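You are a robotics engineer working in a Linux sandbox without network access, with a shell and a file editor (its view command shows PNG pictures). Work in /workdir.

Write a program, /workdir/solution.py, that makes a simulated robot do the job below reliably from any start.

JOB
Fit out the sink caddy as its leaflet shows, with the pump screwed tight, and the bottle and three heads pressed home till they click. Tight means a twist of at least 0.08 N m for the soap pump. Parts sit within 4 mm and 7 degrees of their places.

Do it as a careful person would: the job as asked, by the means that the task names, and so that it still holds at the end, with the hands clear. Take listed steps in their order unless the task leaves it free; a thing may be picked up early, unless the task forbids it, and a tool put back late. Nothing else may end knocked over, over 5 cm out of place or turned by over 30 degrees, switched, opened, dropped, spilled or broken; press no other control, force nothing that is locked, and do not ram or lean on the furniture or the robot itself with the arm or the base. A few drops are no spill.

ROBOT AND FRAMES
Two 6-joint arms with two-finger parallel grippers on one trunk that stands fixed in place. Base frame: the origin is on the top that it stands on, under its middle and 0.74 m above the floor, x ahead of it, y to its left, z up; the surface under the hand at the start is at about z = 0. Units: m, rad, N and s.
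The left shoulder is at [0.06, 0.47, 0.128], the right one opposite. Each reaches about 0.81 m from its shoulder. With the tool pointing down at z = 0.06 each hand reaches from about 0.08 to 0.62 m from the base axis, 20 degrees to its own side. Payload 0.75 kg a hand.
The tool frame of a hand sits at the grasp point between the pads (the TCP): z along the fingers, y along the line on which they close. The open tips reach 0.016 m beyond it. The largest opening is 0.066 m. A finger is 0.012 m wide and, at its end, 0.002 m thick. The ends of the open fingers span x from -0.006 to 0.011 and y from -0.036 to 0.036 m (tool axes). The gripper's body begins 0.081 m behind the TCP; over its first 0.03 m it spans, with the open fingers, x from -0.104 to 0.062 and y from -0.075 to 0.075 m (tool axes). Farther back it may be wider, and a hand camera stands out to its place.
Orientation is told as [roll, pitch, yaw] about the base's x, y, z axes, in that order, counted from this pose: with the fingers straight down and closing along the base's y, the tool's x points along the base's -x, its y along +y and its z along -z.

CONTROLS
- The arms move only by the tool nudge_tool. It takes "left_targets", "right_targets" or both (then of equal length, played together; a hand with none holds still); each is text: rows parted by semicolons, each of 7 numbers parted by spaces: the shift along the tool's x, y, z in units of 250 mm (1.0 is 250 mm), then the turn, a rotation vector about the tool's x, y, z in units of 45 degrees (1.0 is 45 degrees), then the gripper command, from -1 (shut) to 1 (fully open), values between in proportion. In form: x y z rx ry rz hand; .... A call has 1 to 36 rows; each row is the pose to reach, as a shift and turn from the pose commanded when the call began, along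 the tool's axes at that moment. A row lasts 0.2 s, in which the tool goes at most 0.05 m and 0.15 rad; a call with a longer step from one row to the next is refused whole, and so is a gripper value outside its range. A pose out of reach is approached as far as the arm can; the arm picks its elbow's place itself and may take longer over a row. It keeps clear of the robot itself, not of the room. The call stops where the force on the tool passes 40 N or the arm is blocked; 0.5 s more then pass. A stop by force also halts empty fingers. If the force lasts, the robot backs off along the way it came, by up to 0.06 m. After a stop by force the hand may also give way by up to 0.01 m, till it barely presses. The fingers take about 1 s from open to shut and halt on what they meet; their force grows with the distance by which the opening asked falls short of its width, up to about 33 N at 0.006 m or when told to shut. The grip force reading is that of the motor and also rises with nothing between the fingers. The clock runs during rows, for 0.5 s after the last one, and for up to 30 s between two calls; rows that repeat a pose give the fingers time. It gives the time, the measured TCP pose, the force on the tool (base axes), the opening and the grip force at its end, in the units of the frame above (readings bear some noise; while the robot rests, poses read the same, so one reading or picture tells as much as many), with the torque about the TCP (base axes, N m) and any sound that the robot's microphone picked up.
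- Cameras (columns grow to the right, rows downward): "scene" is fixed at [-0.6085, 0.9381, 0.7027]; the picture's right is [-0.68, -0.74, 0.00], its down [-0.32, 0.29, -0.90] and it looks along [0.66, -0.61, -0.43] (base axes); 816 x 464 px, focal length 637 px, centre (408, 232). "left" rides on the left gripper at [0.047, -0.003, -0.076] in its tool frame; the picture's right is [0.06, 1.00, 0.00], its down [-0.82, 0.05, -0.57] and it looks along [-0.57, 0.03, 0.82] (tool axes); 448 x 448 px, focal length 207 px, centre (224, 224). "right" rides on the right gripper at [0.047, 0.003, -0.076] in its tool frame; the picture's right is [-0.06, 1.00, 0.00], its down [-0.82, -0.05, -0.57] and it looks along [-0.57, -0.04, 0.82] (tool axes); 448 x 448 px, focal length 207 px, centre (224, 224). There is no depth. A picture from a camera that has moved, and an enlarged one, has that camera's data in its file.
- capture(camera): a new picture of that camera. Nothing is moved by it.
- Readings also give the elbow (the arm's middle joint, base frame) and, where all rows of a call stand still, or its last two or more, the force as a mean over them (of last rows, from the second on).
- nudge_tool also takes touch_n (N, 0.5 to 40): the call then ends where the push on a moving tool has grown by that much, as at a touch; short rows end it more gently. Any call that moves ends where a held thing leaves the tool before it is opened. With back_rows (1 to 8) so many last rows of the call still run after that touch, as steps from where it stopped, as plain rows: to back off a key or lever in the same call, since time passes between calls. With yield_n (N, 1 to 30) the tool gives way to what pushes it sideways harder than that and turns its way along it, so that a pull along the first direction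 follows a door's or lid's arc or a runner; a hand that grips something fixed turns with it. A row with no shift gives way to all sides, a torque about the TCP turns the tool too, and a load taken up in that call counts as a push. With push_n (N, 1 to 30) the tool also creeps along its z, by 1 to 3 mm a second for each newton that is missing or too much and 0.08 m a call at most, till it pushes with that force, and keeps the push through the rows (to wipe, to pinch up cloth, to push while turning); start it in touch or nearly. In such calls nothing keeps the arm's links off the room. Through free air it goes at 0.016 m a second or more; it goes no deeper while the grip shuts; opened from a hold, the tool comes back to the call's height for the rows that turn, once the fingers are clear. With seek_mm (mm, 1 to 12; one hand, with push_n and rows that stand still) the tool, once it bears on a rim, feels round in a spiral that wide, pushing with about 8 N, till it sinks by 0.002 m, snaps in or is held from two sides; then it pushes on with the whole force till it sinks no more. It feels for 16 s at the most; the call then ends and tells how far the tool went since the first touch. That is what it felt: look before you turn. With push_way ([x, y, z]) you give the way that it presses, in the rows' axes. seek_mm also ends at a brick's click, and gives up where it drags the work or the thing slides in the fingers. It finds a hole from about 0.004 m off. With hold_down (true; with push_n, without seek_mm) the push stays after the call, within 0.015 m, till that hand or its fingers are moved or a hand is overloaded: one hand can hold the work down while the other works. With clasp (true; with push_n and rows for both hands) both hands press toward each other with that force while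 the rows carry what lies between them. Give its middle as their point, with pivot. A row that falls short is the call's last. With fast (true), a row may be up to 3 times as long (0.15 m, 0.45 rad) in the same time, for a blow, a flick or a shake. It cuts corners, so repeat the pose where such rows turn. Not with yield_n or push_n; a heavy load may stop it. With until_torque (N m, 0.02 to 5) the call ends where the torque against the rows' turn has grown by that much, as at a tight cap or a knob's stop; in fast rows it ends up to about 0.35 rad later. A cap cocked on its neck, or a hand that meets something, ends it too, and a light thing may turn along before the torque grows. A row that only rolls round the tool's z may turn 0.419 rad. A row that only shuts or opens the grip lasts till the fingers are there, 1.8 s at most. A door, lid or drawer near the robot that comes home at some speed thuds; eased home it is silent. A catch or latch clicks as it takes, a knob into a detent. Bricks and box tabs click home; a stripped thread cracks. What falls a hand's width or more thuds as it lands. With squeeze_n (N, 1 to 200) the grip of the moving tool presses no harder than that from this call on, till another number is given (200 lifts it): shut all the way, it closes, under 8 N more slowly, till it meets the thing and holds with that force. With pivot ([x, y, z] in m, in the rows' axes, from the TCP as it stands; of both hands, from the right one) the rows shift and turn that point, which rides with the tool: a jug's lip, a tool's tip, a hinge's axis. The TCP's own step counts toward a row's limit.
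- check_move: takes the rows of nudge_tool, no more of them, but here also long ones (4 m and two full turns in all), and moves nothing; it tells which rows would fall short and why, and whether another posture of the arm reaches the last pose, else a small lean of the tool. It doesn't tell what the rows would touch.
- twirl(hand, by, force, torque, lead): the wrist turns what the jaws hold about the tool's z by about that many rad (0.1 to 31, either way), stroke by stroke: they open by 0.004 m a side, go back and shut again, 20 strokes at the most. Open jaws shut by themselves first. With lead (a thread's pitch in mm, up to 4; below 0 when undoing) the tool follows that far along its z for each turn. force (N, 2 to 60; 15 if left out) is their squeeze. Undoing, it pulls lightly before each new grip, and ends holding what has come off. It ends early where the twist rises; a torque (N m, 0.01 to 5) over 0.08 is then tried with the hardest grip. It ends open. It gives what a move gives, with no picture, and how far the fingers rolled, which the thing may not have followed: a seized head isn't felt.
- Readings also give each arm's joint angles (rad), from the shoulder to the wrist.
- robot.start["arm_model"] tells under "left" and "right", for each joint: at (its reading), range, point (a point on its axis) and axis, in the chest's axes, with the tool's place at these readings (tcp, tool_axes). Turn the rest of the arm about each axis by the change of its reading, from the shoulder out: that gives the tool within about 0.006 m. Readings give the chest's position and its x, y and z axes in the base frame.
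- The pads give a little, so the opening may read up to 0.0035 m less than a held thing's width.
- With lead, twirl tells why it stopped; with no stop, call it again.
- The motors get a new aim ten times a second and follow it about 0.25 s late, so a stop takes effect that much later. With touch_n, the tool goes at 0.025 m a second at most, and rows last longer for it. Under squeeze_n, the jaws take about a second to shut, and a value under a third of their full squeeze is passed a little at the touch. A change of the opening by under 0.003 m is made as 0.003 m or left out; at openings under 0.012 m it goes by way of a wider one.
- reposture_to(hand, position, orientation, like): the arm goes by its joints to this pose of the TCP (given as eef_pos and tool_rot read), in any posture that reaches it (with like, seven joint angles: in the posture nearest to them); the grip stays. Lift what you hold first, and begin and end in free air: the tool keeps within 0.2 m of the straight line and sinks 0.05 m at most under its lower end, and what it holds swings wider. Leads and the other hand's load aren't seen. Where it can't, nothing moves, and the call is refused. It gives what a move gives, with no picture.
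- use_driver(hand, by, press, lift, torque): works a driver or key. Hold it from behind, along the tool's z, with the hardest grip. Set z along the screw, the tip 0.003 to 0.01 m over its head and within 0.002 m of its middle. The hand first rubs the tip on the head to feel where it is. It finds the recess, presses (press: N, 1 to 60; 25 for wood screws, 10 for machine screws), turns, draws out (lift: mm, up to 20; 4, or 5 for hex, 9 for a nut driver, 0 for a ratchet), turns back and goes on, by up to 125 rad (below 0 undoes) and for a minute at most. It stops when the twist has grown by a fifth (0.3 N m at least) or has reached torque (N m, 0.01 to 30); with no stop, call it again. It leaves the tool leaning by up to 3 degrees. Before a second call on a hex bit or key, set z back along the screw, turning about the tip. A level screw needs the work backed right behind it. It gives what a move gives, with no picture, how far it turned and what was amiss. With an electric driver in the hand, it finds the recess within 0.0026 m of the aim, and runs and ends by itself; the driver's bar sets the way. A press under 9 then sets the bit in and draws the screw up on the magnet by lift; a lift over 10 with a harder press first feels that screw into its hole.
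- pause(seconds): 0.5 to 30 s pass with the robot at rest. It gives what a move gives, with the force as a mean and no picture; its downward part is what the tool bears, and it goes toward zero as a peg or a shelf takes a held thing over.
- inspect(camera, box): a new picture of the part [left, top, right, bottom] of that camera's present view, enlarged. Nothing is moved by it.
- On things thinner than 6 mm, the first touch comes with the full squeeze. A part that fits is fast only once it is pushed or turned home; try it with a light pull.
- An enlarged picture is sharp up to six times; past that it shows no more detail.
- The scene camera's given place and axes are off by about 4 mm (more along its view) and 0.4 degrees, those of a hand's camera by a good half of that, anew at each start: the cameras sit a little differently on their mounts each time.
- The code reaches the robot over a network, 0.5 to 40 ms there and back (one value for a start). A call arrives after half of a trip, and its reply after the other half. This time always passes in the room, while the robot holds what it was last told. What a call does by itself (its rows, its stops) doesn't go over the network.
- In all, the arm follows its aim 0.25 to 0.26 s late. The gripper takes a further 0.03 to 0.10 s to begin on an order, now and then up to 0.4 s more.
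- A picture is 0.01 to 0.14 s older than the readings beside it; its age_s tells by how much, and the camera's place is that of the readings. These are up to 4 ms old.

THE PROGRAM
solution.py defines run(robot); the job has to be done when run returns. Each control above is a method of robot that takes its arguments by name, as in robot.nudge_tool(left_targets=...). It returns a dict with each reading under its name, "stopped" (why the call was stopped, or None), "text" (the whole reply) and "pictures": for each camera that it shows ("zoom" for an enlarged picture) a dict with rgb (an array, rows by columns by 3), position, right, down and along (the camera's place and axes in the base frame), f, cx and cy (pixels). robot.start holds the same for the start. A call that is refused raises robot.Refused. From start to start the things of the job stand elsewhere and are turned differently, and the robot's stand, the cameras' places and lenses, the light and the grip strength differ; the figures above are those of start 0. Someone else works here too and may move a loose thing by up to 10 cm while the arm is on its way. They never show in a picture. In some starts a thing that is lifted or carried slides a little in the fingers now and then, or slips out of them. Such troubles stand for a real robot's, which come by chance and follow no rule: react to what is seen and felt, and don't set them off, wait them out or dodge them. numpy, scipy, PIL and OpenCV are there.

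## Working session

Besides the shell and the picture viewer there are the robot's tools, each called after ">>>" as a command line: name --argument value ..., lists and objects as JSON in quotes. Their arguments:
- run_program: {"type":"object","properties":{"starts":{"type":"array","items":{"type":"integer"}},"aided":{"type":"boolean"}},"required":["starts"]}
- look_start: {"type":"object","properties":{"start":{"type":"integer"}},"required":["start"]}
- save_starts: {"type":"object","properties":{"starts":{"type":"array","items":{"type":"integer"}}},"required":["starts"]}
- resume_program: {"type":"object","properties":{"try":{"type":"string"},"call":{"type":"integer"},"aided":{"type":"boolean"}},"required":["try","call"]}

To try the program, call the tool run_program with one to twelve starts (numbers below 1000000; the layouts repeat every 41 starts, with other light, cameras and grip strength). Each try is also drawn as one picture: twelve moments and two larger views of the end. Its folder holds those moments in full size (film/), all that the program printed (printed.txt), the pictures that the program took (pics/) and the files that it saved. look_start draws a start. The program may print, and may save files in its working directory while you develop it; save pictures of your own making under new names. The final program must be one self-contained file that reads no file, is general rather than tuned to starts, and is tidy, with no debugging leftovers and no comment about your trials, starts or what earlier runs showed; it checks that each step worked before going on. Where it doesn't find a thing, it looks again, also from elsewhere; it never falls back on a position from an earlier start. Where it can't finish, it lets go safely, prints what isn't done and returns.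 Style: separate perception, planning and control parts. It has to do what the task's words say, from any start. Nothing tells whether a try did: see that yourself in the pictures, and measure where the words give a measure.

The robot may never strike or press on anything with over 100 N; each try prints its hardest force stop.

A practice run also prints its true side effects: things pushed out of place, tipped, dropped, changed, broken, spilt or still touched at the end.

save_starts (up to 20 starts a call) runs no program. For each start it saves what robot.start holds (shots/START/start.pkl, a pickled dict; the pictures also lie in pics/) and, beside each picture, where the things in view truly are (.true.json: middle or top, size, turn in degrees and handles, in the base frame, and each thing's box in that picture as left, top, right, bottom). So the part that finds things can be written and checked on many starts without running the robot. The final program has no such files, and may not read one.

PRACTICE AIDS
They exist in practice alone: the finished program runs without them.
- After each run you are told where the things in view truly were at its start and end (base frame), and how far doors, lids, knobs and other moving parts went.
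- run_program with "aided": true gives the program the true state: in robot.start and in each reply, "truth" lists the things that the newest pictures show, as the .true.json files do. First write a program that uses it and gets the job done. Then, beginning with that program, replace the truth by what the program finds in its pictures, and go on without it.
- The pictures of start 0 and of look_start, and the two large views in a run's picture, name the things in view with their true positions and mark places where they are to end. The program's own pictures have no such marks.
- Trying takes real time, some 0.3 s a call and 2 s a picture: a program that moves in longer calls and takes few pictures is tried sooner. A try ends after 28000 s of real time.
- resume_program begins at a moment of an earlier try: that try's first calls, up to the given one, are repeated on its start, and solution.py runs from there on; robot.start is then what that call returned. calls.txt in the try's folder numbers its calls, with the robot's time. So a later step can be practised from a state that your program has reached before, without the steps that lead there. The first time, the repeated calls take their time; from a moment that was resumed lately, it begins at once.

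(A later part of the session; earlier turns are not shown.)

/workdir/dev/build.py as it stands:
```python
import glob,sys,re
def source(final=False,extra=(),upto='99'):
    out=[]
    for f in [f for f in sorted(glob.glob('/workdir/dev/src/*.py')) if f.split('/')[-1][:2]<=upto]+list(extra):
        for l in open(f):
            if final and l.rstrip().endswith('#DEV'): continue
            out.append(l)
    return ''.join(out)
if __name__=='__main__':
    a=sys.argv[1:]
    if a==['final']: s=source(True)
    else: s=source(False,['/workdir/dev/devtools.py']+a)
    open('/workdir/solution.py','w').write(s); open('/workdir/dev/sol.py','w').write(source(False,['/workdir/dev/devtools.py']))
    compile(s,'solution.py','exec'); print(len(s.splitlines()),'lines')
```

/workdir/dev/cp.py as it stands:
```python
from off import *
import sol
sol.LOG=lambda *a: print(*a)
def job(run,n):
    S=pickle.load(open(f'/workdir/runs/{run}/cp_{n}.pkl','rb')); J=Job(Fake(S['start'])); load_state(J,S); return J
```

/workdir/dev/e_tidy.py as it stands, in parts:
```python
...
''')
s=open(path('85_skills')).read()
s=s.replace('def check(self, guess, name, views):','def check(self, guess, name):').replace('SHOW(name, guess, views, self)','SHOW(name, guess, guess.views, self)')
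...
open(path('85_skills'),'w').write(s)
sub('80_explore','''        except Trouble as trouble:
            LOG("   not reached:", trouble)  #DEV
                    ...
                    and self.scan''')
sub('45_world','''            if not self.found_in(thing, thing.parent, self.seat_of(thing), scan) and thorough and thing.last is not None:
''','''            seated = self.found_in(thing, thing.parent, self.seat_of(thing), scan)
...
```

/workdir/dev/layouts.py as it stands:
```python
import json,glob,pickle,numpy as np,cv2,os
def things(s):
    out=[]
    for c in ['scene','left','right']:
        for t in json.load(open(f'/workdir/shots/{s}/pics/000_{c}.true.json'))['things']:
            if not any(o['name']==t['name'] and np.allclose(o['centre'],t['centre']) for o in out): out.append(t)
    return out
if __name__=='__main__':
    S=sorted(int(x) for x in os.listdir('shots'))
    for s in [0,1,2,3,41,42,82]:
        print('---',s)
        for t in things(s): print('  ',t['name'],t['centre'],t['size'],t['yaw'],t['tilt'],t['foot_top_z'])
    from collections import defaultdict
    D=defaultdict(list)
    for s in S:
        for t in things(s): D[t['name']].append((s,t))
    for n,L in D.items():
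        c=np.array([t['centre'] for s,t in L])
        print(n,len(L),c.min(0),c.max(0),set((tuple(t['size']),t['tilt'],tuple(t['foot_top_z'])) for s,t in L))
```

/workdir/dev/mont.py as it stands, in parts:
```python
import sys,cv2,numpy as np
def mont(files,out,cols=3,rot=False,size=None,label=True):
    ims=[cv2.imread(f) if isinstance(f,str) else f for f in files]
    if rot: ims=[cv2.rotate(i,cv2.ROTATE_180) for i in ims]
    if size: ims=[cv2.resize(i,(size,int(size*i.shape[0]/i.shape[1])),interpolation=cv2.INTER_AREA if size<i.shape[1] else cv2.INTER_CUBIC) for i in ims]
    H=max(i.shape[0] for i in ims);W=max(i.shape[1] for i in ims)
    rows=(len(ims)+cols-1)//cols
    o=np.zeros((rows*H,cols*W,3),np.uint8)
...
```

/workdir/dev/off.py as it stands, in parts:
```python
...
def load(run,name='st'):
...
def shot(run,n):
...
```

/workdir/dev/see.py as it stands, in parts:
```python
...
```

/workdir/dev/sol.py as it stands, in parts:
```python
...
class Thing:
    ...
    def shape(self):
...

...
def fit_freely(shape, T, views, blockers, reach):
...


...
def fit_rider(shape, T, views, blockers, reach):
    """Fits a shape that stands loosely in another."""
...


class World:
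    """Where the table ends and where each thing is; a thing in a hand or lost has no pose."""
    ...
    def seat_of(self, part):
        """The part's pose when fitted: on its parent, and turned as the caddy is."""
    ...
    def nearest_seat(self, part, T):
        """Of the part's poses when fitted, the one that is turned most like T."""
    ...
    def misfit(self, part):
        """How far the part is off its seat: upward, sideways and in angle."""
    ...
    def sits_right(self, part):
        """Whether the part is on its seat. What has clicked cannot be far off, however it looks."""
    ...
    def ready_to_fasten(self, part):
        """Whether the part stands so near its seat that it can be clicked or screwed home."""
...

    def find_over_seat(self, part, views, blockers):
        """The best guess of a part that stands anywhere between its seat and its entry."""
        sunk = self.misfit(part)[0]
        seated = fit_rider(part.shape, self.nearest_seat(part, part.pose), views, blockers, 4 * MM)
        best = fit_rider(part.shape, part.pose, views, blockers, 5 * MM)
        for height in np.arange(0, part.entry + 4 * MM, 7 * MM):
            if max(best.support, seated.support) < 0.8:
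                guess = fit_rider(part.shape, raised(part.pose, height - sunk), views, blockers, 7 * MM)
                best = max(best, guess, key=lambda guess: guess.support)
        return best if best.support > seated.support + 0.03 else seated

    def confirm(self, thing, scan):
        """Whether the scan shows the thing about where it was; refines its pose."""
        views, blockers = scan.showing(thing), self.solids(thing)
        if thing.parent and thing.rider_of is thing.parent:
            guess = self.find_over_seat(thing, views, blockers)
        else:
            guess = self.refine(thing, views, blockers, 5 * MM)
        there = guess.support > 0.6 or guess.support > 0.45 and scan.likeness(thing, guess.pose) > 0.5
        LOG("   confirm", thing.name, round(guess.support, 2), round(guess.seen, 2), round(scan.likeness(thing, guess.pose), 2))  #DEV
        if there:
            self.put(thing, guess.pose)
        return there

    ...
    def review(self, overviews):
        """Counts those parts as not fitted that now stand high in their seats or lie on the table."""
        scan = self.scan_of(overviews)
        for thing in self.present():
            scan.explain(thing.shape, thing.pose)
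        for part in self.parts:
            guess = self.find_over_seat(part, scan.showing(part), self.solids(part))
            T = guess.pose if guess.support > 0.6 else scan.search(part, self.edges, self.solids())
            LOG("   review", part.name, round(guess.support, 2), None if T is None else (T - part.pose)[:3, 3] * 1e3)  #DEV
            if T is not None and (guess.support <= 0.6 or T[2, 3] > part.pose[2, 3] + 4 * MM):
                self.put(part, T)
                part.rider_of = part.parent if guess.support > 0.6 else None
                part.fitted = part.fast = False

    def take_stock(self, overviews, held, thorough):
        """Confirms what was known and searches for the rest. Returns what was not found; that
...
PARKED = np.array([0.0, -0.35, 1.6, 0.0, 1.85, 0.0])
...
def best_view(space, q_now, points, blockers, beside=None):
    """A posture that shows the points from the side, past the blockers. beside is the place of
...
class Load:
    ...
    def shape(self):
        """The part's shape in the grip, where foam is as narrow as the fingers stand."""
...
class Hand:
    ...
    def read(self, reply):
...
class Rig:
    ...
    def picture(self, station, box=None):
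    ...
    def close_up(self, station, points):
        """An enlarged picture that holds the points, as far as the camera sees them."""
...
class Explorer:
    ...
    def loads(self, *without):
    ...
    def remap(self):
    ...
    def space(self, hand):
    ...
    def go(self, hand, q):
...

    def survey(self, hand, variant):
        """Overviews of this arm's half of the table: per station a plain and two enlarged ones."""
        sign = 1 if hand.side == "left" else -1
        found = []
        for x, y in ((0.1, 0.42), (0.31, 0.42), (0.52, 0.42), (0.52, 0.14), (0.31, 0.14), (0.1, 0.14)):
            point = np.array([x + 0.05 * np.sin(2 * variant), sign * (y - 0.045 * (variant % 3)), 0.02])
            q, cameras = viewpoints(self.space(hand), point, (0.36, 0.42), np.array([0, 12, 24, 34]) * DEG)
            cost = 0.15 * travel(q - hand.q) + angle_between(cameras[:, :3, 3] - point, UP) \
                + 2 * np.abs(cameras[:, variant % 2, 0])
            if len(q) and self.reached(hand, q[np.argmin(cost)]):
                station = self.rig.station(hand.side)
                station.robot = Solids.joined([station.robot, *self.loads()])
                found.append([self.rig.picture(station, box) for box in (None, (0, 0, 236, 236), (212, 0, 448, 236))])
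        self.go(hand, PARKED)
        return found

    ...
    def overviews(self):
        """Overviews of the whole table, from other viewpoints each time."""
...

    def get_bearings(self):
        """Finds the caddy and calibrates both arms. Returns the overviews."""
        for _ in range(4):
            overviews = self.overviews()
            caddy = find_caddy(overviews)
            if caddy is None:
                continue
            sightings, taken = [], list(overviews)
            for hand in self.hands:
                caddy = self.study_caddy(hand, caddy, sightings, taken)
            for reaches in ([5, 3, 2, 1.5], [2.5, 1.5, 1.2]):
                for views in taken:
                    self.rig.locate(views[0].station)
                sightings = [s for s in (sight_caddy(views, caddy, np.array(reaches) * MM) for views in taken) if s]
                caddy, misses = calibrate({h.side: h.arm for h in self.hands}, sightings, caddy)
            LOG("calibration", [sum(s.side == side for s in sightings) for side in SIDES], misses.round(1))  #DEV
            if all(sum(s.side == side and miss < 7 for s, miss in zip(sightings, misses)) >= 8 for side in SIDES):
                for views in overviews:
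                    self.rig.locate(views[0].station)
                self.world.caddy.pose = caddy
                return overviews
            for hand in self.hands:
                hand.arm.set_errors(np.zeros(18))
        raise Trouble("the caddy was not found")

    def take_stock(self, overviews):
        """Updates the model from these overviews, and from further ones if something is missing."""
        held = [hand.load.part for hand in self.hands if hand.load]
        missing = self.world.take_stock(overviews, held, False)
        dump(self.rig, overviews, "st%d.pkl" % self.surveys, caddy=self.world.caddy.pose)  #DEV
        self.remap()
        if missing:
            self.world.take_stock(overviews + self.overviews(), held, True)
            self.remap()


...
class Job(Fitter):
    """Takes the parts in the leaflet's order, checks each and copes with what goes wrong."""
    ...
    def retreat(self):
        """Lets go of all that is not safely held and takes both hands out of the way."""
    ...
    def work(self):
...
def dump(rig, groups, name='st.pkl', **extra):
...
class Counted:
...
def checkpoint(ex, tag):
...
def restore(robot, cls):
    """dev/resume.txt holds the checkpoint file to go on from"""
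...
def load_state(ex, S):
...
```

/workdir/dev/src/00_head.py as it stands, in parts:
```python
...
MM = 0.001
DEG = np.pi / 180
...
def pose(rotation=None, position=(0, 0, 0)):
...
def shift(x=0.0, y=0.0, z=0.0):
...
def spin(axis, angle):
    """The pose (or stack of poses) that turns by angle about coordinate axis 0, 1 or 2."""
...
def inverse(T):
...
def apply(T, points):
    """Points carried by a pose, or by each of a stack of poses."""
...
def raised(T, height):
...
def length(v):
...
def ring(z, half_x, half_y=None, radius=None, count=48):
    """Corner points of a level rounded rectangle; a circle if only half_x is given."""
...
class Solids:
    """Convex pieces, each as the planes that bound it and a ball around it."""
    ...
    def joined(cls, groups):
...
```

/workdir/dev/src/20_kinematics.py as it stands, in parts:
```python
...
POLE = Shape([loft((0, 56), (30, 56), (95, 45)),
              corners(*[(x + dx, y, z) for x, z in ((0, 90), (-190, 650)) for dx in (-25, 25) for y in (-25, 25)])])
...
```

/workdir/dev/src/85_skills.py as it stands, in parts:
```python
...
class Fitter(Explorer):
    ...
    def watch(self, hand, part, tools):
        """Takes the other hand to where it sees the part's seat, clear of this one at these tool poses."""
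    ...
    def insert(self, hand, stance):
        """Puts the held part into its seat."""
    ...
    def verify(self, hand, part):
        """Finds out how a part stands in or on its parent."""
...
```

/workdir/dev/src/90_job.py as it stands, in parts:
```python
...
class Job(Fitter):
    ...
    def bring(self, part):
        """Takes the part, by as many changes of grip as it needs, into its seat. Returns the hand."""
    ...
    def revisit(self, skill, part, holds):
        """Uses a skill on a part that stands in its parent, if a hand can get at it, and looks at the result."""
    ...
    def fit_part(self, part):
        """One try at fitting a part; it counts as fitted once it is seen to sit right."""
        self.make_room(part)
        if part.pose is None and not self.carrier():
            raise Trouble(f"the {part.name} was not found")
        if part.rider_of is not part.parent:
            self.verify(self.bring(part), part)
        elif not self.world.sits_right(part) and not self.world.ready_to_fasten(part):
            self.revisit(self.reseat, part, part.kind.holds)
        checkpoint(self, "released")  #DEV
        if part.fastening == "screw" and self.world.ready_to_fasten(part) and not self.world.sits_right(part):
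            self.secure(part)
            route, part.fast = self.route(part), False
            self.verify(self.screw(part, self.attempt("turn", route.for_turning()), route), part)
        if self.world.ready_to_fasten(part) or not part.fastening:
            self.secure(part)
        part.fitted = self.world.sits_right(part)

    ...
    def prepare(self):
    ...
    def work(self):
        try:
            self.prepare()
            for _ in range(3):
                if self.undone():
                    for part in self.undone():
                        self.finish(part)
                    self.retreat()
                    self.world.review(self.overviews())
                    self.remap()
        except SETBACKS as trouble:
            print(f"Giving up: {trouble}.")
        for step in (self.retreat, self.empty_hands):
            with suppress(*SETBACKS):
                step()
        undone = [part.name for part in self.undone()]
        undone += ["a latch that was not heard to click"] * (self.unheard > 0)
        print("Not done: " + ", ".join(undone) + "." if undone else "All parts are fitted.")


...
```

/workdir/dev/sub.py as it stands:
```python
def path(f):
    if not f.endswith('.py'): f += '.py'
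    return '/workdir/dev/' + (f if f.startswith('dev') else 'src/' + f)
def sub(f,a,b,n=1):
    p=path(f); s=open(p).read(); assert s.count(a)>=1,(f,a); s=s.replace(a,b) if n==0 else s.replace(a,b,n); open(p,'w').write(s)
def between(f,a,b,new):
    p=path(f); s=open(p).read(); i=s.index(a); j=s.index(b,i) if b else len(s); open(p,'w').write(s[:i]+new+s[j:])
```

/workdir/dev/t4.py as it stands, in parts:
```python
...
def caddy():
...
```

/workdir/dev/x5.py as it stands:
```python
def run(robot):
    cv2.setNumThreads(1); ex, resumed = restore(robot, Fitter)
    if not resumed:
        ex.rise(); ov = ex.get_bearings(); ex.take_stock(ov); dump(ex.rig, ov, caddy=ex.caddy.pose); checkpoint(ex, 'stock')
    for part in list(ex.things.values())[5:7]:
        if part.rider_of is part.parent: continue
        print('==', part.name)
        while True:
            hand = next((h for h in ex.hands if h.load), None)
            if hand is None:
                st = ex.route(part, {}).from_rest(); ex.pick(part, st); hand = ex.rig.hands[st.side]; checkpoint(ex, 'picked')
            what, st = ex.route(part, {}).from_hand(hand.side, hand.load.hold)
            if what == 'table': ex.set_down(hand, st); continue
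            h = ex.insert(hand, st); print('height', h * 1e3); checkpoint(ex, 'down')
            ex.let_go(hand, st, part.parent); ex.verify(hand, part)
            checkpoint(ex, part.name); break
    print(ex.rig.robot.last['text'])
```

```bash
cd /workdir && cat > dev/e_look.py <<'E'
import sys,re; sys.path.insert(0,'dev')
from sub import *
sub('80_explore','''    def survey(self, hand, variant):''','''    def station(self, hand):
        """The hand's camera as it stands; what the hands hold counts as part of the robot."""
        station = self.rig.station(hand.side)
        station.robot = Solids.joined([station.robot, *self.loads()])
        return station

    def survey(self, hand, variant):''')
sub('80_explore','''                station = self.rig.station(hand.side)
                station.robot = Solids.joined([station.robot, *self.loads()])
                found.append(''','''                station = self.station(hand)
                found.append(''')
sub('80_explore','''    def get_bearings(self):''','''    def close_looks(self):
        """Views of each half of the caddy from two sides: per station a plain and an enlarged one."""
        found, eyes = [], {}
        for hand in self.hands:
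            for x in (-0.06, 0.06):
                half = self.world.caddy.pose @ shift(x)
                waist = apply(half, ring(0.07, 0.07, 0.036, count=12))
                outline = apply(half, np.vstack([ring(z, 0.1, 0.06, count=12) for z in (0.02, 0.18)]))
                with suppress(Trouble):
                    blockers = Solids.joined([POLE.solids, *self.blockers()])
                    self.go(hand, best_view(self.space(hand), hand.q, waist, blockers, eyes.get(x)))
                    station = self.station(hand)
                    found.append([self.rig.picture(station), self.rig.close_up(station, outline)])
                    eyes[x] = station.pose[:3, 3]
            self.go(hand, PARKED)
        return found

    def get_bearings(self):''')
sub('80_explore','''            self.world.take_stock(overviews + self.overviews(), held, True)
''','''            more = self.overviews() + self.close_looks()
            dump(self.rig, overviews + more, "more%d.pkl" % self.surveys, caddy=self.world.caddy.pose)  #DEV
            self.world.take_stock(overviews + more, held, True)
''')
sub('90_job','''        if part.rider_of is not part.parent:
            self.verify(self.bring(part), part)
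        elif not self.world.sits_right(part) and not self.world.ready_to_fasten(part):
            self.revisit(self.reseat, part, part.kind.holds)
''','''        if part.rider_of is not part.parent:
            self.verify(self.bring(part), part)
        else:
            self.examine(part)
            if not self.world.sits_right(part) and not self.world.ready_to_fasten(part):
                self.revisit(self.reseat, part, part.kind.holds)
''')
sub('90_job','self.world.review(self.overviews())','self.world.review(self.overviews() + self.close_looks())')
s=open(path('85_skills')).read()
s=s.rstrip('\n')+'''

    def examine(self, part):
        """Takes both hands to where they see a part that stands in its parent, and verifies it."""
        near, far = sorted(self.hands, key=lambda hand: length(hand.arm.shoulder - part.pose[:3, 3]))
        for hand in self.hands:
            self.go(hand, PARKED)
        self.watch(far, part, [far.tool])
        with suppress(Trouble):
            self.watch(near, part, [near.tool])
        self.verify(near, part)
'''
open(path('85_skills'),'w').write(s+'\n\n' if open(path('85_skills')).read().endswith('\n\n\n') else s)
sub('45_world','''                part.fitted = part.fast = False
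''','''                part.fitted = False
                part.fast &= part.fastening == "screw" and part.rider_of is not None
''')
E
tail -c 120 dev/src/85_skills.py | cat -A | tail -4; head -3 dev/src/90_job.py | cat -A; python3 dev/e_look.py
cat > dev/x8.py <<'E'


# ---- dev: only calibrate ----
def run(robot):
    cv2.setNumThreads(1); job, _ = restore(robot, Job); job.prepare(); checkpoint(job, 'prepared')
E
python3 dev/build.py dev/x8.py
```

```text
art, guess.pose)$
        self.remap()$
        LOG("   misfit", np.array(self.world.misfit(part)) / [MM, MM, DEG])  #DEV$
$
$
# ======================================================================================$
3198 lines
```

>>> run_program --starts '[217,222]' --aided true

```text
start 217: the program ran to its end; ended at 156 s after 112 calls; force stops 0; side effects: none; picture: runs/072_start217/film.png
truly, at the start (base frame, m): sink caddy middle [0.441, -0.013, 0.021], turned 88.0 degrees; caddy divider middle [0.41, 0.295, 0.032], turned -90.0 degrees; caddy divider middle [0.41, 0.25, 0.032], turned -90.0 degrees; washing-up pad middle [0.31, 0.206, 0.013], turned -68.0 degrees; washing-up pad middle [0.314, 0.416, 0.013], turned 80.0 degrees; washing-up pad middle [0.326, 0.05, 0.013], turned -179.0 degrees; dish brush handle middle [0.452, -0.251, 0.054], turned -93.0 degrees; cup brush handle middle [0.517, -0.326, 0.064], turned -104.0 degrees; dish soap bottle middle [0.171, -0.008, 0.027], turned -25.0 degrees; soap pump middle [0.237, 0.149, 0.017], turned 82.0 degrees; pump head middle [0.375, -0.234, 0.011], turned 28.0 degrees; dish brush head middle [0.14, -0.249, 0.022], turned -112.0 degrees; cup brush head middle [0.324, -0.137, 0.02], turned 18.0 degrees; packing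 block middle [0.41, 0.25, 0.034], turned -90.0 degrees; caddy leaflet middle [0.618, -0.048, 0.133], turned -91.0 degrees
truly, at the end (base frame, m): sink caddy middle [0.441, -0.013, 0.021], turned 88.0 degrees; caddy divider middle [0.41, 0.295, 0.032], turned -90.0 degrees; caddy divider middle [0.41, 0.25, 0.032], turned -90.0 degrees; washing-up pad middle [0.31, 0.206, 0.013], turned -68.0 degrees; washing-up pad middle [0.314, 0.416, 0.013], turned 80.0 degrees; washing-up pad middle [0.326, 0.05, 0.013], turned -179.0 degrees; dish brush handle middle [0.452, -0.251, 0.054], turned -93.0 degrees; cup brush handle middle [0.517, -0.326, 0.064], turned -104.0 degrees; dish soap bottle middle [0.171, -0.008, 0.027], turned -25.0 degrees; soap pump middle [0.237, 0.149, 0.017], turned 82.0 degrees; pump head middle [0.375, -0.234, 0.011], turned 28.0 degrees; dish brush head middle [0.14, -0.249, 0.022], turned -112.0 degrees; cup brush head middle [0.324, -0.137, 0.02], turned 18.0 degrees; packing block middle [0.41, 0.25, 0.034], turned -90.0 degrees

start 222: the program ran to its end; ended at 169 s after 115 calls; force stops 0; side effects: none; picture: runs/072_start222/film.png
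truly, at the start (base frame, m): sink caddy middle [0.296, 0.065, 0.021], turned 98.0 degrees; caddy divider middle [0.31, 0.445, 0.032], turned -90.0 degrees; caddy divider middle [0.31, 0.4, 0.032], turned -90.0 degrees; washing-up pad middle [0.118, 0.258, 0.013], turned -53.0 degrees; washing-up pad middle [0.32, 0.538, 0.013], turned -125.0 degrees; washing-up pad middle [0.148, 0.09, 0.013], turned -11.0 degrees; dish brush handle middle [0.331, -0.126, 0.054], turned -70.0 degrees; cup brush handle middle [0.178, -0.263, 0.064], turned -113.0 degrees; dish soap bottle middle [0.184, -0.142, 0.027], turned 169.0 degrees; soap pump middle [0.317, 0.289, 0.017], turned 154.0 degrees; pump head middle [0.133, -0.052, 0.011], turned -15.0 degrees; dish brush head middle [0.065, -0.213, 0.022], turned 88.0 degrees; cup brush head middle [0.365, -0.221, 0.02], turned 70.0 degrees; caddy leaflet middle [0.5, 0.171, 0.133], turned -88.0 degrees; packing block middle [0.31, 0.4, 0.034], turned -90.0 degrees
truly, at the end (base frame, m): sink caddy middle [0.296, 0.065, 0.021], turned 98.0 degrees; caddy divider middle [0.31, 0.445, 0.032], turned -90.0 degrees; caddy divider middle [0.31, 0.4, 0.032], turned -90.0 degrees; washing-up pad middle [0.118, 0.258, 0.013], turned -53.0 degrees; washing-up pad middle [0.32, 0.538, 0.013], turned -125.0 degrees; washing-up pad middle [0.148, 0.09, 0.013], turned -11.0 degrees; dish brush handle middle [0.331, -0.126, 0.054], turned -70.0 degrees; cup brush handle middle [0.178, -0.263, 0.064], turned -113.0 degrees; dish soap bottle middle [0.184, -0.142, 0.027], turned 169.0 degrees; soap pump middle [0.317, 0.289, 0.017], turned 154.0 degrees; pump head middle [0.133, -0.052, 0.011], turned -15.0 degrees; dish brush head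 middle [0.065, -0.213, 0.022], turned 88.0 degrees; cup brush head middle [0.365, -0.221, 0.02], turned 70.0 degrees; packing block middle [0.31, 0.4, 0.034], turned -90.0 degrees; caddy leaflet middle [0.5, 0.171, 0.133], turned -88.0 degrees
```

```bash
cd /workdir && cat > dev/x9.py <<'E'


# ---- dev: resume a final-build try late, with the calibration of a short dev run; FITTED parts are put on their seats ----
def run(robot):
    cv2.setNumThreads(1); cp, x, y, yaw, last = open('/workdir/dev/resume.txt').read().split(None, 4)
    S = pickle.load(open(glob.glob('/workdir/runs/%s/cp_*.pkl' % cp)[0], 'rb')); job = Job(Counted(robot, 0, S['start'])); load_state(job, S); W = job.world
    for h in job.hands: h.read(robot.start); h.adrift = True; h.opening = 1.0
    T = shift(float(x), float(y)) @ spin(2, float(yaw) * DEG)
    W.caddy.pose = T
    for p in W.parts:
        p.rider_of = p.parent; p.pose = W.seat_of(p); p.packed = None; p.fast = bool(p.fastening); p.fitted = p.name != last.strip()
    job.rig.clicks = 4; job.surveys = 2; job.remap()
    job.prepare = lambda: [job.go(h, h.q) for h in job.hands]
    if last.strip() == 'none': job.prepare(); job.retreat(); W.review(job.overviews() + job.close_looks()); job.remap()
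    job.work(); checkpoint(job, 'end'); job.rig.robot.capture(camera='scene'); pickle.dump(job.rig.robot.truths, open('truths.pkl', 'wb'))
E
echo "072_start217 0.44 -0.013 88 red pad" > dev/resume.txt; python3 dev/build.py dev/x9.py
```

```text
3208 lines
```

>>> resume_program --try "071_start217" --call 1008 --aided true

```text
start 217: the program ran to its end; ended at 2392 s after 539 calls; force stops 0; side effects: none; picture: runs/073_start217/film.png
truly, at the start (base frame, m): sink caddy middle [0.441, -0.013, 0.021], turned 88.0 degrees; caddy divider middle [0.41, 0.295, 0.032], turned -90.0 degrees; caddy divider middle [0.41, 0.25, 0.032], turned -90.0 degrees; washing-up pad middle [0.31, 0.206, 0.013], turned -68.0 degrees; washing-up pad middle [0.314, 0.416, 0.013], turned 80.0 degrees; washing-up pad middle [0.326, 0.05, 0.013], turned -179.0 degrees; dish brush handle middle [0.452, -0.251, 0.054], turned -93.0 degrees; cup brush handle middle [0.517, -0.326, 0.064], turned -104.0 degrees; dish soap bottle middle [0.171, -0.008, 0.027], turned -25.0 degrees; soap pump middle [0.237, 0.149, 0.017], turned 82.0 degrees; pump head middle [0.375, -0.234, 0.011], turned 28.0 degrees; dish brush head middle [0.14, -0.249, 0.022], turned -112.0 degrees; cup brush head middle [0.324, -0.137, 0.02], turned 18.0 degrees; packing block middle [0.41, 0.25, 0.034], turned -90.0 degrees; caddy leaflet middle [0.618, -0.048, 0.133], turned -91.0 degrees
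truly, at the end (base frame, m): sink caddy middle [0.44, -0.013, 0.021], turned 88.0 degrees; caddy divider middle [0.44, -0.017, 0.038], turned -92.0 degrees; caddy divider middle [0.438, -0.053, 0.038], turned -92.0 degrees; washing-up pad middle [0.438, -0.069, 0.053], turned 88.0 degrees; washing-up pad middle [0.441, -0.037, 0.053], turned 88.0 degrees; washing-up pad middle [0.439, -0.005, 0.079], turned -92.0 degrees; dish brush handle middle [0.442, 0.05, 0.064], turned -83.0 degrees; cup brush handle middle [0.445, 0.105, 0.074], turned 28.0 degrees; dish soap bottle middle [0.436, -0.125, 0.058], turned -92.0 degrees; soap pump middle [0.436, -0.125, 0.083], turned 146.0 degrees; pump head middle [0.436, -0.112, 0.133], turned 88.0 degrees; dish brush head middle [0.441, 0.05, 0.127], turned 78.0 degrees; cup brush head middle [0.445, 0.105, 0.155], turned -137.0 degrees; packing block middle [0.41, 0.251, 0.034], turned -90.0 degrees
Trying again: the red pad is not where it was expected.
Trying again: the red pad is not where it was expected.
Trying again: the red pad is not where it was expected.
Trying again: the red pad does not sit right yet.
Trying again: the red pad is not where it was expected.
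Trying again: the red pad is not where it was expected.
Giving up: the red pad could not be fitted.
Not done: red pad.
```

```bash
cd /workdir && grep -v 'confirm leaflet\|confirm block\|confirm caddy' runs/073_start217/log.txt | cut -c1-150 | awk '/hunt/{h++; if(h>3) next} !/hunt/{h=0} {print}' | head -64; ls runs/073_start217/*.pkl | grep -v cp_
```

```text
CHECKPOINT red pad 2 t 1632.6 cpu 2
  [1] caddy sup 0.86 seen 1407 moved [-0.2  4.2 -0. ] mm [-0.   0.   0.5] deg
  [2] caddy sup 0.89 seen 1931 moved [ 0.4  0.4 -0.6] mm [-0.   0.2 -0. ] deg
  [3] red pad sup 0.73 seen 708 moved [0.3 0.  0. ] mm [-0.3 -0.  -1.1] deg
   misfit [27.24  1.77  2.91]
   reseat right lean 22 up 0.0 cost 0.25 [440.06  -0.96 114.51]
  [4] red pad sup 0.45 seen 188 moved [-3.5 -0.3  1.7] mm [-0.1 -0.2  0.5] deg
TROUBLE 13 the red pad is not where it was expected 
   confirm red pad 0.6 0.34 0.35
   confirm red pad 0.6 0.35 0.0
   seek red pad None
   confirm red pad 0.49 0.63 0.13
   confirm red pad 0.42 0.79 0.0
      hunt red pad [440.45  -1.88  77.75] [0.8  1.33 0.63 0.09]
      hunt red pad [440.38  -1.72  77.78] [0.78 1.36 0.65 0.1 ]
      hunt red pad [440.4   -1.8   77.93] [0.79 1.33 0.63 0.08]
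   seek red pad None
CHECKPOINT red pad 145 t 1798.7 cpu 49
  [5] caddy sup 0.67 seen 1483 moved [-0.4  0.2 -0. ] mm [ 0.  0. -0.] deg
  [6] caddy sup 0.70 seen 2173 moved [ 0.2  0.2 -0.4] mm [-0.1  0.2 -0.1] deg
  [7] red pad sup 0.54 seen 802 moved [ 0.8 -0.6 -0.4] mm [ 0.5  1.3 -3.2] deg
TROUBLE 153 the red pad is not where it was expected 
   confirm red pad 0.49 0.39 0.52
CHECKPOINT red pad 219 t 1911.5 cpu 52
  [8] caddy sup 0.73 seen 1621 moved [-0.3  0.3 -0. ] mm [-0.  -0.   0.1] deg
  [9] caddy sup 0.76 seen 2062 moved [ 0.1  0.  -0.2] mm [-0.   0.1 -0.1] deg
  [10] red pad sup 0.59 seen 717 moved [0.  0.6 0.2] mm [ 0.9 -0.5 -0.5] deg
   misfit [26.36  2.61 15.94]
   reseat right lean 22 up 0.0 cost 0.44 [438.11  -6.2  119.15]
  [11] red pad sup 0.44 seen 186 moved [ 0.6 -0.8  3.1] mm [0.4 1.6 0.6] deg
TROUBLE 228 the red pad is not where it was expected 
   confirm red pad 0.56 0.59 0.64
CHECKPOINT red pad 290 t 1988.9 cpu 55
  [12] caddy sup 0.74 seen 1214 moved [-0.3 -0.1 -0. ] mm [-0.   0.   0.2] deg
  [13] caddy sup 0.79 seen 1835 moved [-0.1  0.1  0. ] mm [-0.   0.2 -0. ] deg
  [14] red pad sup 0.66 seen 805 moved [-0.   0.5  0.3] mm [0.6 0.  0. ] deg
   misfit [26.96  5.01 24.44]
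   reseat right lean 27 up 0.0 cost 0.69 [441.44 -13.17 112.36]
  [15] red pad sup 0.61 seen 148 moved [0.5 1.7 0.5] mm [ 1.8 -1.4  1.5] deg
   call 300 check_move None {'every row is in reach': ''}
  [16] red pad sup 0.63 seen 158 moved [-0.3 -0.1  0. ] mm [0.7 0.1 0.4] deg
   eased in [-0.15 -0.45 -0.23] [-0.2 -1.2 -1.1]
   grasp gap 0.0385
   lifted 42.3 [-1.7 -1.6 -1.7]
   bear 2.0 [-0.14 -2.91 31.35] [3.5 3.4 0.7] 0.0365
   bear 2.0 [ 1.73 -1.85 28.53] [-0.1 -0.4 -0.1] 0.0365
   bear 2.0 [ 2.19 -0.71 28.45] [2.5 1.6 3.3] 0.0365
   bear 3.5 [-0.87 -1.33 24.66] [4.  3.1 0.8] 0.0365
   bear 2.0 [ 1.43  1.53 26.41] [1.1 1.8 1.4] 0.0365
   bear 3.5 [-0.77 -1.37 26.45] [-2.8 -3.8 -1.1] 0.0353
   bear 5.0 [-0.6  -0.92 25.77] [2.  2.2 0.9] 0.0353
   bear 6.5 [-1.55 -2.4  23.53] [-0.5 -0.9 -0.6] 0.0353
   bear 5.4 [-1.22 -0.58 23.97] [ 0.  -0.6 -0.9] 0.0353
   bear 6.9 [-0.66 -1.41 22.72] [-4.5 -3.9 -1.3] 0.0353
   bear 6.3 [ 2.11 -2.14 19.22] [2.6 3.  4.6] 0.0353
   bear 4.5 [ 0.89 -1.49 18.14] [1.3 0.6 2.3] 0.0353
   bear 4.0 [-0.45  0.34 18.82] [ 1.5  0.9 -0.5] 0.0353
   bear 5.5 [-2.29 -0.7  18.75] [-2.8 -3.  -0.4] 0.0353
   bear 7.0 [-0.12 -1.22 17.27] [-4.4 -4.6 -1.4] 0.0353
   bear 6.2 [-0.42 -1.64 15.15] [-4.1 -4.2 -1.2] 0.0353
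   bear 5.2 [ 0.58  1.04 15.93] [0.2 1.3 0.4] 0.0353
   bear 6.7 [-0.32 -2.65 13.18] [-2.5 -1.9 -0.2] 0.0353
   bear 5.3 [ 0.1   0.28 12.68] [3.3 2.3 1.5] 0.0353
   bear 6.8 [ 1.5  -1.95 10.44] [1.5 1.2 1.1] 0.0353
runs/073_start217/more4.pkl
runs/073_start217/more8.pkl
runs/073_start217/moves.pkl
runs/073_start217/st3.pkl
runs/073_start217/st5.pkl
runs/073_start217/st6.pkl
runs/073_start217/st7.pkl
runs/073_start217/truths.pkl
```

```bash
cd /workdir && rm -f dev/m.png; grep -v 'confirm leaflet\|confirm block\|confirm caddy' runs/073_start217/log.txt | cut -c1-120 | awk '/lifted 42.3/{p=1} p' | sed -n '22,42p'; ls runs/073_start217/see/*.jpg; P=runs/073_start217/see; python3 dev/see.py 73_217 14 16 20 >/dev/null; python3 - <<'E'
import cv2,glob,numpy as np
a=cv2.imread('/workdir/dev/m.png'); b=cv2.imread(glob.glob('/workdir/runs/073_start217/see/*.jpg')[0])[448:,:448]
a=cv2.resize(a,None,fx=900/a.shape[1],fy=900/a.shape[1],interpolation=cv2.INTER_AREA)
H=max(a.shape[0],448); o=np.zeros((H,900+448,3),np.uint8); o[:a.shape[0],:900]=a; o[:448,900:]=b; cv2.imwrite('/workdir/dev/m.png',o)
E
```

```text
   bear 5.7 [-0.06 -0.45 10.73] [-0.8 -1.   0.7] 0.0353
   bear 7.2 [-2.1  -1.49  8.05] [-1.5 -2.5 -0.3] 0.0353
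   bear 5.8 [ 3.3  -2.6   5.18] [ 0.9 -0.3  1.1] 0.0353
   bear 4.4 [-0.43  0.31  9.02] [-3.3 -3.7 -0.4] 0.0353
   bear 5.9 [-2.16 -1.31  5.06] [-2.5 -2.5 -1. ] 0.0353
   bear 3.9 [1.42 0.05 8.64] [-0.5 -1.5  0.7] 0.0353
   bear 5.4 [-0.81  0.31  7.08] [2.5 2.9 0.3] 0.0353
   bear 4.6 [-0.24 -0.93  6.96] [-2.9 -3.5 -1.7] 0.0353
   bear 6.1 [-0.46 -1.21  5.97] [-0.1 -0.8  0. ] 0.0353
   bear 5.7 [ 0.3  -0.89  6.08] [-2.1  0.1  0.2] 0.0353
   bear 7.2 [-0.49 -1.1   3.33] [-2.5 -2.   0.5] 0.0353
   bear 5.8 [ 0.39 -1.25  0.75] [1.6 1.6 2.9] 0.0353
   bear 4.5 [1.17 0.12 2.65] [-0.6 -0.7 -0.2] 0.0353
   bear 6.0 [-0.81 -1.05  1.01] [-2.1 -3.3 -0.7] 0.0353
   bear 5.2 [-0.61  0.41 -0.26] [3.1 2.6 0.6] 0.0353
   bear 4.5 [ 0.84 -1.35 -1.4 ] [-2.7 -4.  -1.2] 0.0353
   bear 4.0 [ 0.02  0.83 -0.98] [2.1 1.5 0.5] 0.0353
   bear 5.5 [-0.49 -0.29 -1.32] [0.9 0.8 0.4] 0.0353
   bear 7.0 [ 0.44 -1.88 -2.11] [-4.  -4.8 -0.7] 0.0353
   bear 8.5 [-0.63 -3.52 -7.21] [-4.2 -4.2 -0.1] 0.0353
  [17] snap down
runs/073_start217/see/017.jpg
```

View /workdir/dev/m.png

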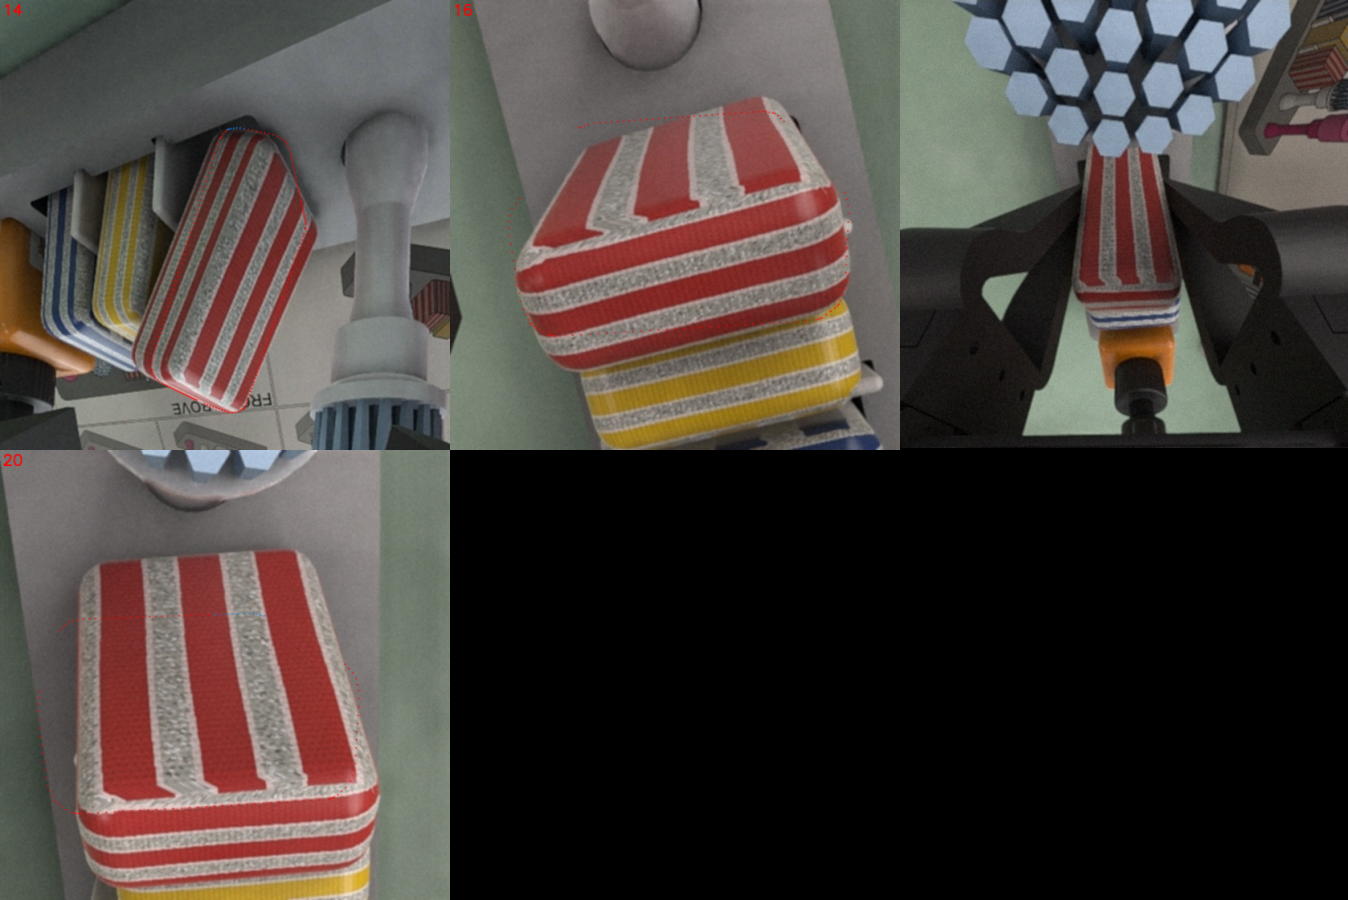

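```bash
cd /workdir && cat > dev/t70.py <<'E'
from off import *
import glob,re,sys
def poses(D):
    W=World()
    for n,T in D['others'].items(): W.things[n].pose=T
    p=W.things[D['name']]; return W,p
def hyp(D):
    W,p=poses(D); seat=W.seat_of(p); out=[]
    g=fit_rider(p.shape,seat,D['views'],D['blockers'],4*MM); out.append(('seat',g))
    g=max((fit_rider(p.shape,raised(seat,h*MM),D['views'],D['blockers'],7*MM) for h in range(0,60,7)),key=lambda g:g.support); out.append(('up',g))
    c=shift(*p.shape.centre)
    for lean in (-20,20):
        T=raised(seat,27*MM)@c@shift(np.sign(lean)*4*MM)@spin(1,lean*DEG)@inverse(c)
        out.append((lean,fit_freely(p.shape,T,D['views'],D['blockers'],7*MM)))
    s=''
    for n,g in out:
        off=inverse(seat)@g.pose; s+=' | %s %.2f %s %.0f'%(n,g.support,((apply(off,p.shape.centre)-p.shape.centre)*1e3).round(0),np.degrees(np.arctan2(off[0,2],off[2,2])))
    return s
for run,ns in (('073_start217',(3,7,10,14,19)),):
    for n in ns:
        D=shot(run,n)
        if 'pad' in D['name']: print(run,n,hyp(D))
for f in sorted(glob.glob('/workdir/runs/070_*/log.txt'))[:5]:
    L=open(f).read()
    for n in re.findall(r'\[(\d+)\] \w+ pad sup.*\n   misfit',L):
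        print(f.split('/')[-2],n,hyp(shot(f.split('/')[-2],n)))
E
cd dev && python3 t70.py
```

```text
073_start217 3  | seat 0.58 [ 0. -1. -0.] -2 | up 0.73 [-1. -0. 24.] -0 | -20 0.83 [-6. -0. 26.] -21 | 20 0.51 [ 0.  0. 24.] 14
073_start217 7  | seat 0.21 [1. 1. 0.] 1 | up 0.50 [-0.  6. 26.] -4 | -20 0.87 [-8. -1. 25.] -24 | 20 0.28 [ 3.  4. 26.] 12
073_start217 10  | seat 0.32 [-1. -3. -2.] -3 | up 0.62 [-0.  2. 27.] -11 | -20 0.83 [-7. -0. 26.] -24 | 20 0.24 [ 2.  5. 28.] 22
073_start217 14  | seat 0.29 [ 0.  1. -2.] -1 | up 0.48 [-2.  1. 26.] -5 | -20 0.93 [-7.  0. 26.] -24 | 20 0.25 [ 4. -1. 27.] 21
070_start106 144  | seat 0.94 [-1. -1.  0.] 0 | up 0.93 [-1. -1.  0.] 0 | -20 0.47 [-5. -6. 23.] -21 | 20 0.58 [ 5. -1. 28.] 13
070_start106 160  | seat 0.97 [-1. -1.  0.] -0 | up 0.97 [-1. -1.  0.] 0 | -20 0.56 [-2. -1. 30.] -16 | 20 0.57 [ 3. -1. 30.] 11
070_start106 176  | seat 0.96 [-2.  1. -0.] 1 | up 0.96 [-2.  1. -0.] 2 | -20 0.59 [-3.  1. 31.] -9 | 20 0.45 [ 6. -0. 29.] 28
070_start119 136  | seat 0.92 [-0. -0. -0.] 1 | up 0.92 [-0. -0. -1.] 2 | -20 0.57 [-8.  3. 22.] -19 | 20 0.59 [ 6. -2. 25.] 11
070_start119 152  | seat 0.99 [ 0. -2.  0.] 1 | up 0.99 [-0. -2.  0.] 1 | -20 0.62 [-3. -1. 33.] -18 | 20 0.69 [ 1. -2. 34.] 13
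070_start119 168  | seat 0.96 [ 2.  1. -0.] 0 | up 0.96 [ 2.  1. -0.] 0 | -20 0.56 [-5. -2. 28.] -21 | 20 0.47 [ 7.  0. 26.] 18
070_start42 136  | seat 0.83 [ 2. -1. -0.] -0 | up 0.83 [ 2. -0. -2.] -1 | -20 0.50 [-7. -4. 27.] -7 | 20 0.51 [ 8.  1. 33.] 14
070_start42 142  | seat 0.77 [ 1. -0. -0.] -0 | up 0.76 [ 1. -0. -0.] -0 | -20 0.56 [-3. -0. 26.] -16 | 20 0.52 [ 1. -7. 26.] 26
070_start42 158  | seat 0.86 [-1. -1. -0.] 0 | up 0.85 [ 0. -1.  0.] -1 | -20 0.59 [-6.  5. 26.] -18 | 20 0.45 [ 3.  0. 28.] 13
070_start42 174  | seat 0.98 [ 2. -1.  0.] 1 | up 0.97 [ 2. -1.  0.] 1 | -20 0.57 [-5. -0. 27.] -13 | 20 0.46 [ 1. -2. 27.] 25
070_start43 131  | seat 0.81 [-1.  1.  0.] 0 | up 0.71 [2. 1. 0.] -3 | -20 0.60 [-1.  1. 30.] -14 | 20 0.61 [ 6. -6. 21.] 16
070_start43 147  | seat 0.92 [-1.  2.  1.] 1 | up 0.92 [-1.  3.  1.] 1 | -20 0.50 [-5.  1. 25.] -20 | 20 0.60 [ 3. -2. 37.] 11
070_start43 163  | seat 0.88 [-0.  1.  0.] -0 | up 0.87 [-0.  1.  0.] -0 | -20 0.64 [-6. -0. 27.] -12 | 20 0.33 [ 6. -0. 34.] 21
070_start44 137  | seat 0.91 [ 1.  0. -1.] 0 | up 0.90 [ 1.  0. -1.] -0 | -20 0.48 [-8.  4. 25.] -17 | 20 0.60 [ 5.  1. 29.] 12
070_start44 153  | seat 0.97 [-1.  0.  0.] 0 | up 0.97 [-1.  0.  0.] 0 | -20 0.66 [-2.  0. 29.] -15 | 20 0.44 [ 2. -1. 31.] 24
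070_start44 169  | seat 0.96 [ 2.  1. -0.] 1 | up 0.96 [ 2.  1. -0.] 1 | -20 0.47 [-5.  2. 26.] -10 | 20 0.54 [ 7. -2. 27.] 15
```

```bash
cd /workdir && cat > dev/e_lean.py <<'E'
import sys,re; sys.path.insert(0,'dev')
from sub import *
between('45_world','    def find_over_seat','    def confirm','''    def find_over_seat(self, part, views, blockers):
        """The best guess of a part that stands anywhere between its seat and its entry. A pad may
        also lean, with its foot on the rim."""
        sunk = self.misfit(part)[0]
        seated = fit_rider(part.shape, self.nearest_seat(part, part.pose), views, blockers, 4 * MM)
        best = fit_rider(part.shape, part.pose, views, blockers, 5 * MM)
        starts = [(fit_freely, self.seat_of(part) @ shift(-way * 9 * MM, 0, 30 * MM) @ spin(1, way * 21 * DEG))
                  for way in (-1, 1) if part.kind.soft]
        starts += [(fit_rider, raised(part.pose, height - sunk)) for height in np.arange(0, part.entry + 4 * MM, 7 * MM)]
        for method, T in starts:
            if max(best.support, seated.support) < 0.8:
                best = max(best, method(part.shape, T, views, blockers, 7 * MM), key=lambda guess: guess.support)
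        return best if best.support > seated.support + 0.03 else seated

''')
sub('45_world','''        starts += [(fit_rider, raised(part.pose, height - sunk)) for height in np.arange(0, part.entry + 4 * MM, 7 * MM)]''',
'''        starts += [(fit_rider, raised(part.pose, rise - sunk)) for rise in np.arange(0, part.entry + 4 * MM, 7 * MM)]''')
sub('90_job','''        if part.rider_of is not part.parent:
            self.verify(self.bring(part), part)
        else:
            self.examine(part)
            if not self.world.sits_right(part) and not self.world.ready_to_fasten(part):
                self.revisit(self.reseat, part, part.kind.holds)
''','''        if part.rider_of is part.parent:
            self.examine(part)
            if part.kind.soft and self.world.misfit(part)[0] > 15 * MM:
                part.rider_of, part.perched = None, True
        if part.rider_of is not part.parent:
            self.verify(self.bring(part), part)
        elif not self.world.sits_right(part) and not self.world.ready_to_fasten(part):
            self.revisit(self.reseat, part, part.kind.holds)
''')
E
python3 dev/e_lean.py; python3 dev/build.py dev/x9.py; cat dev/hunt.py | cut -c1-220
```

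```text
3213 lines
from cp import *
import time
sol.LOG=lambda *a:0
CASES=[('062_start28',245,'first divider',(421,88),(421,58,44)),('062_start28',1579,'dish head',(360,-118),(361,-123,134)),('062_start29',246,'first divider',(341,46),(353,40,70)),
('062_start29',1569,'dish head',(269,-85),(305,-91,62)),('062_start30',690,'pump head',(256,-44),(278,-66,11)),('062_start30',1452,'cup handle',(380,-228),(420,-204,29)),
('062_start31',248,'first divider',(339,-36),(349,-37,70)),('062_start31',1222,'pump head',(265,-100),(264,-42,10)),
('062_start32',1006,'pump head',(450,-52),(494,-78,13)),('062_start33',303,'first divider',(332,59),(336,80,57)),('062_start33',852,'second divider',(345,129),(333,73,44)),('063_start36',307,'first divider',(250,150),(27
def case(k):
    run,n,name,near,true=CASES[k]; J=job(run,n); s=J.surveys; ov=[]
    while not os.path.exists(f'/workdir/runs/{run}/st{s}.pkl'): s-=1
    for t in (s,s+2):
        if os.path.exists(f'/workdir/runs/{run}/st{t}.pkl'): rig,st,X=load('/workdir/runs/'+run,f'st{t}'); ov+=[v for _,v in st]
    W=J.world; p=W.things[name]; p.pose=p.rider_of=None
    return J,W,p,ov,np.array([*near,45])*MM,np.array(true)*MM
if __name__=='__main__':
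    ims=[]
    for k in map(int,sys.argv[1:]):
        J,W,p,ov,near,true=case(k); scan=Scan([v for g in ov for v in g[1:]]); t0=time.time()
        H=Hunt(scan,near,[(t.shape,t.pose) for t in W.present()],W.solids()); 
        print(k,p.name,len(H.views),'place rank',np.argmax(length(H.likely_places(p)-true)<.008),len(H.likely_places(p)))
        C=H.candidates(p); F=H.blurred(H.fields,.8*MM); out=[]
        for T in C:
            G=Guess(p.shape,T,certainty(3*MM,8*DEG)); fit([G],H.views,narrowing(4*MM),W.solids()); c=apply(G.pose,p.shape.centre)
            a=H.best_place(p.shape,pose(G.pose[:3,:3]),c[None],F,3*MM)[0]
            out.append((G.support,G.seen,a*3*MM/max(G.seen,1e-3),scan.likeness(p,G.pose),length(c-true)*1e3,G.pose))
        out.sort(key=lambda o:-o[0]*o[1]*o[2])
        for o in out[:2]+[o for o in out[2:] if (o[4]<6)!=(out[0][4]<6)][:2]: print('   ',np.array(o[:5]))
        print('   %.0f s'%(time.time()-t0))
        for v in [v for v in H.views if v.shows(true[None])[0]][:2]:
            u=v.project(true)[0].astype(int); a,b=np.clip(u-70,0,448-140)*2
            ims+=[overlay(v,[(p.shape,out[0][5])])[b:b+280,a:a+280]]
    mont(ims,'/workdir/dev/m.png',6,size=230)
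```

>>> resume_program --try "071_start217" --call 1008 --aided true

```text
start 217: the program ran to its end; ended at 2045 s after 219 calls; force stops 0; side effects: none; picture: runs/074_start217/film.png
truly, at the start (base frame, m): sink caddy middle [0.441, -0.013, 0.021], turned 88.0 degrees; caddy divider middle [0.41, 0.295, 0.032], turned -90.0 degrees; caddy divider middle [0.41, 0.25, 0.032], turned -90.0 degrees; washing-up pad middle [0.31, 0.206, 0.013], turned -68.0 degrees; washing-up pad middle [0.314, 0.416, 0.013], turned 80.0 degrees; washing-up pad middle [0.326, 0.05, 0.013], turned -179.0 degrees; dish brush handle middle [0.452, -0.251, 0.054], turned -93.0 degrees; cup brush handle middle [0.517, -0.326, 0.064], turned -104.0 degrees; dish soap bottle middle [0.171, -0.008, 0.027], turned -25.0 degrees; soap pump middle [0.237, 0.149, 0.017], turned 82.0 degrees; pump head middle [0.375, -0.234, 0.011], turned 28.0 degrees; dish brush head middle [0.14, -0.249, 0.022], turned -112.0 degrees; cup brush head middle [0.324, -0.137, 0.02], turned 18.0 degrees; packing block middle [0.41, 0.25, 0.034], turned -90.0 degrees; caddy leaflet middle [0.618, -0.048, 0.133], turned -91.0 degrees
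truly, at the end (base frame, m): sink caddy middle [0.44, -0.013, 0.021], turned 88.0 degrees; caddy divider middle [0.44, -0.018, 0.038], turned -92.0 degrees; caddy divider middle [0.437, -0.052, 0.038], turned -92.0 degrees; washing-up pad middle [0.438, -0.068, 0.053], turned 88.0 degrees; washing-up pad middle [0.439, -0.034, 0.053], turned 88.0 degrees; washing-up pad middle [0.441, -0.001, 0.053], turned -87.0 degrees; dish brush handle middle [0.441, 0.05, 0.064], turned -83.0 degrees; cup brush handle middle [0.445, 0.105, 0.074], turned 28.0 degrees; dish soap bottle middle [0.436, -0.125, 0.058], turned -92.0 degrees; soap pump middle [0.436, -0.125, 0.083], turned 146.0 degrees; pump head middle [0.436, -0.112, 0.133], turned 88.0 degrees; dish brush head middle [0.441, 0.05, 0.127], turned 78.0 degrees; cup brush head middle [0.445, 0.105, 0.155], turned -137.0 degrees; packing block middle [0.41, 0.251, 0.034], turned -90.0 degrees
All parts are fitted.
```

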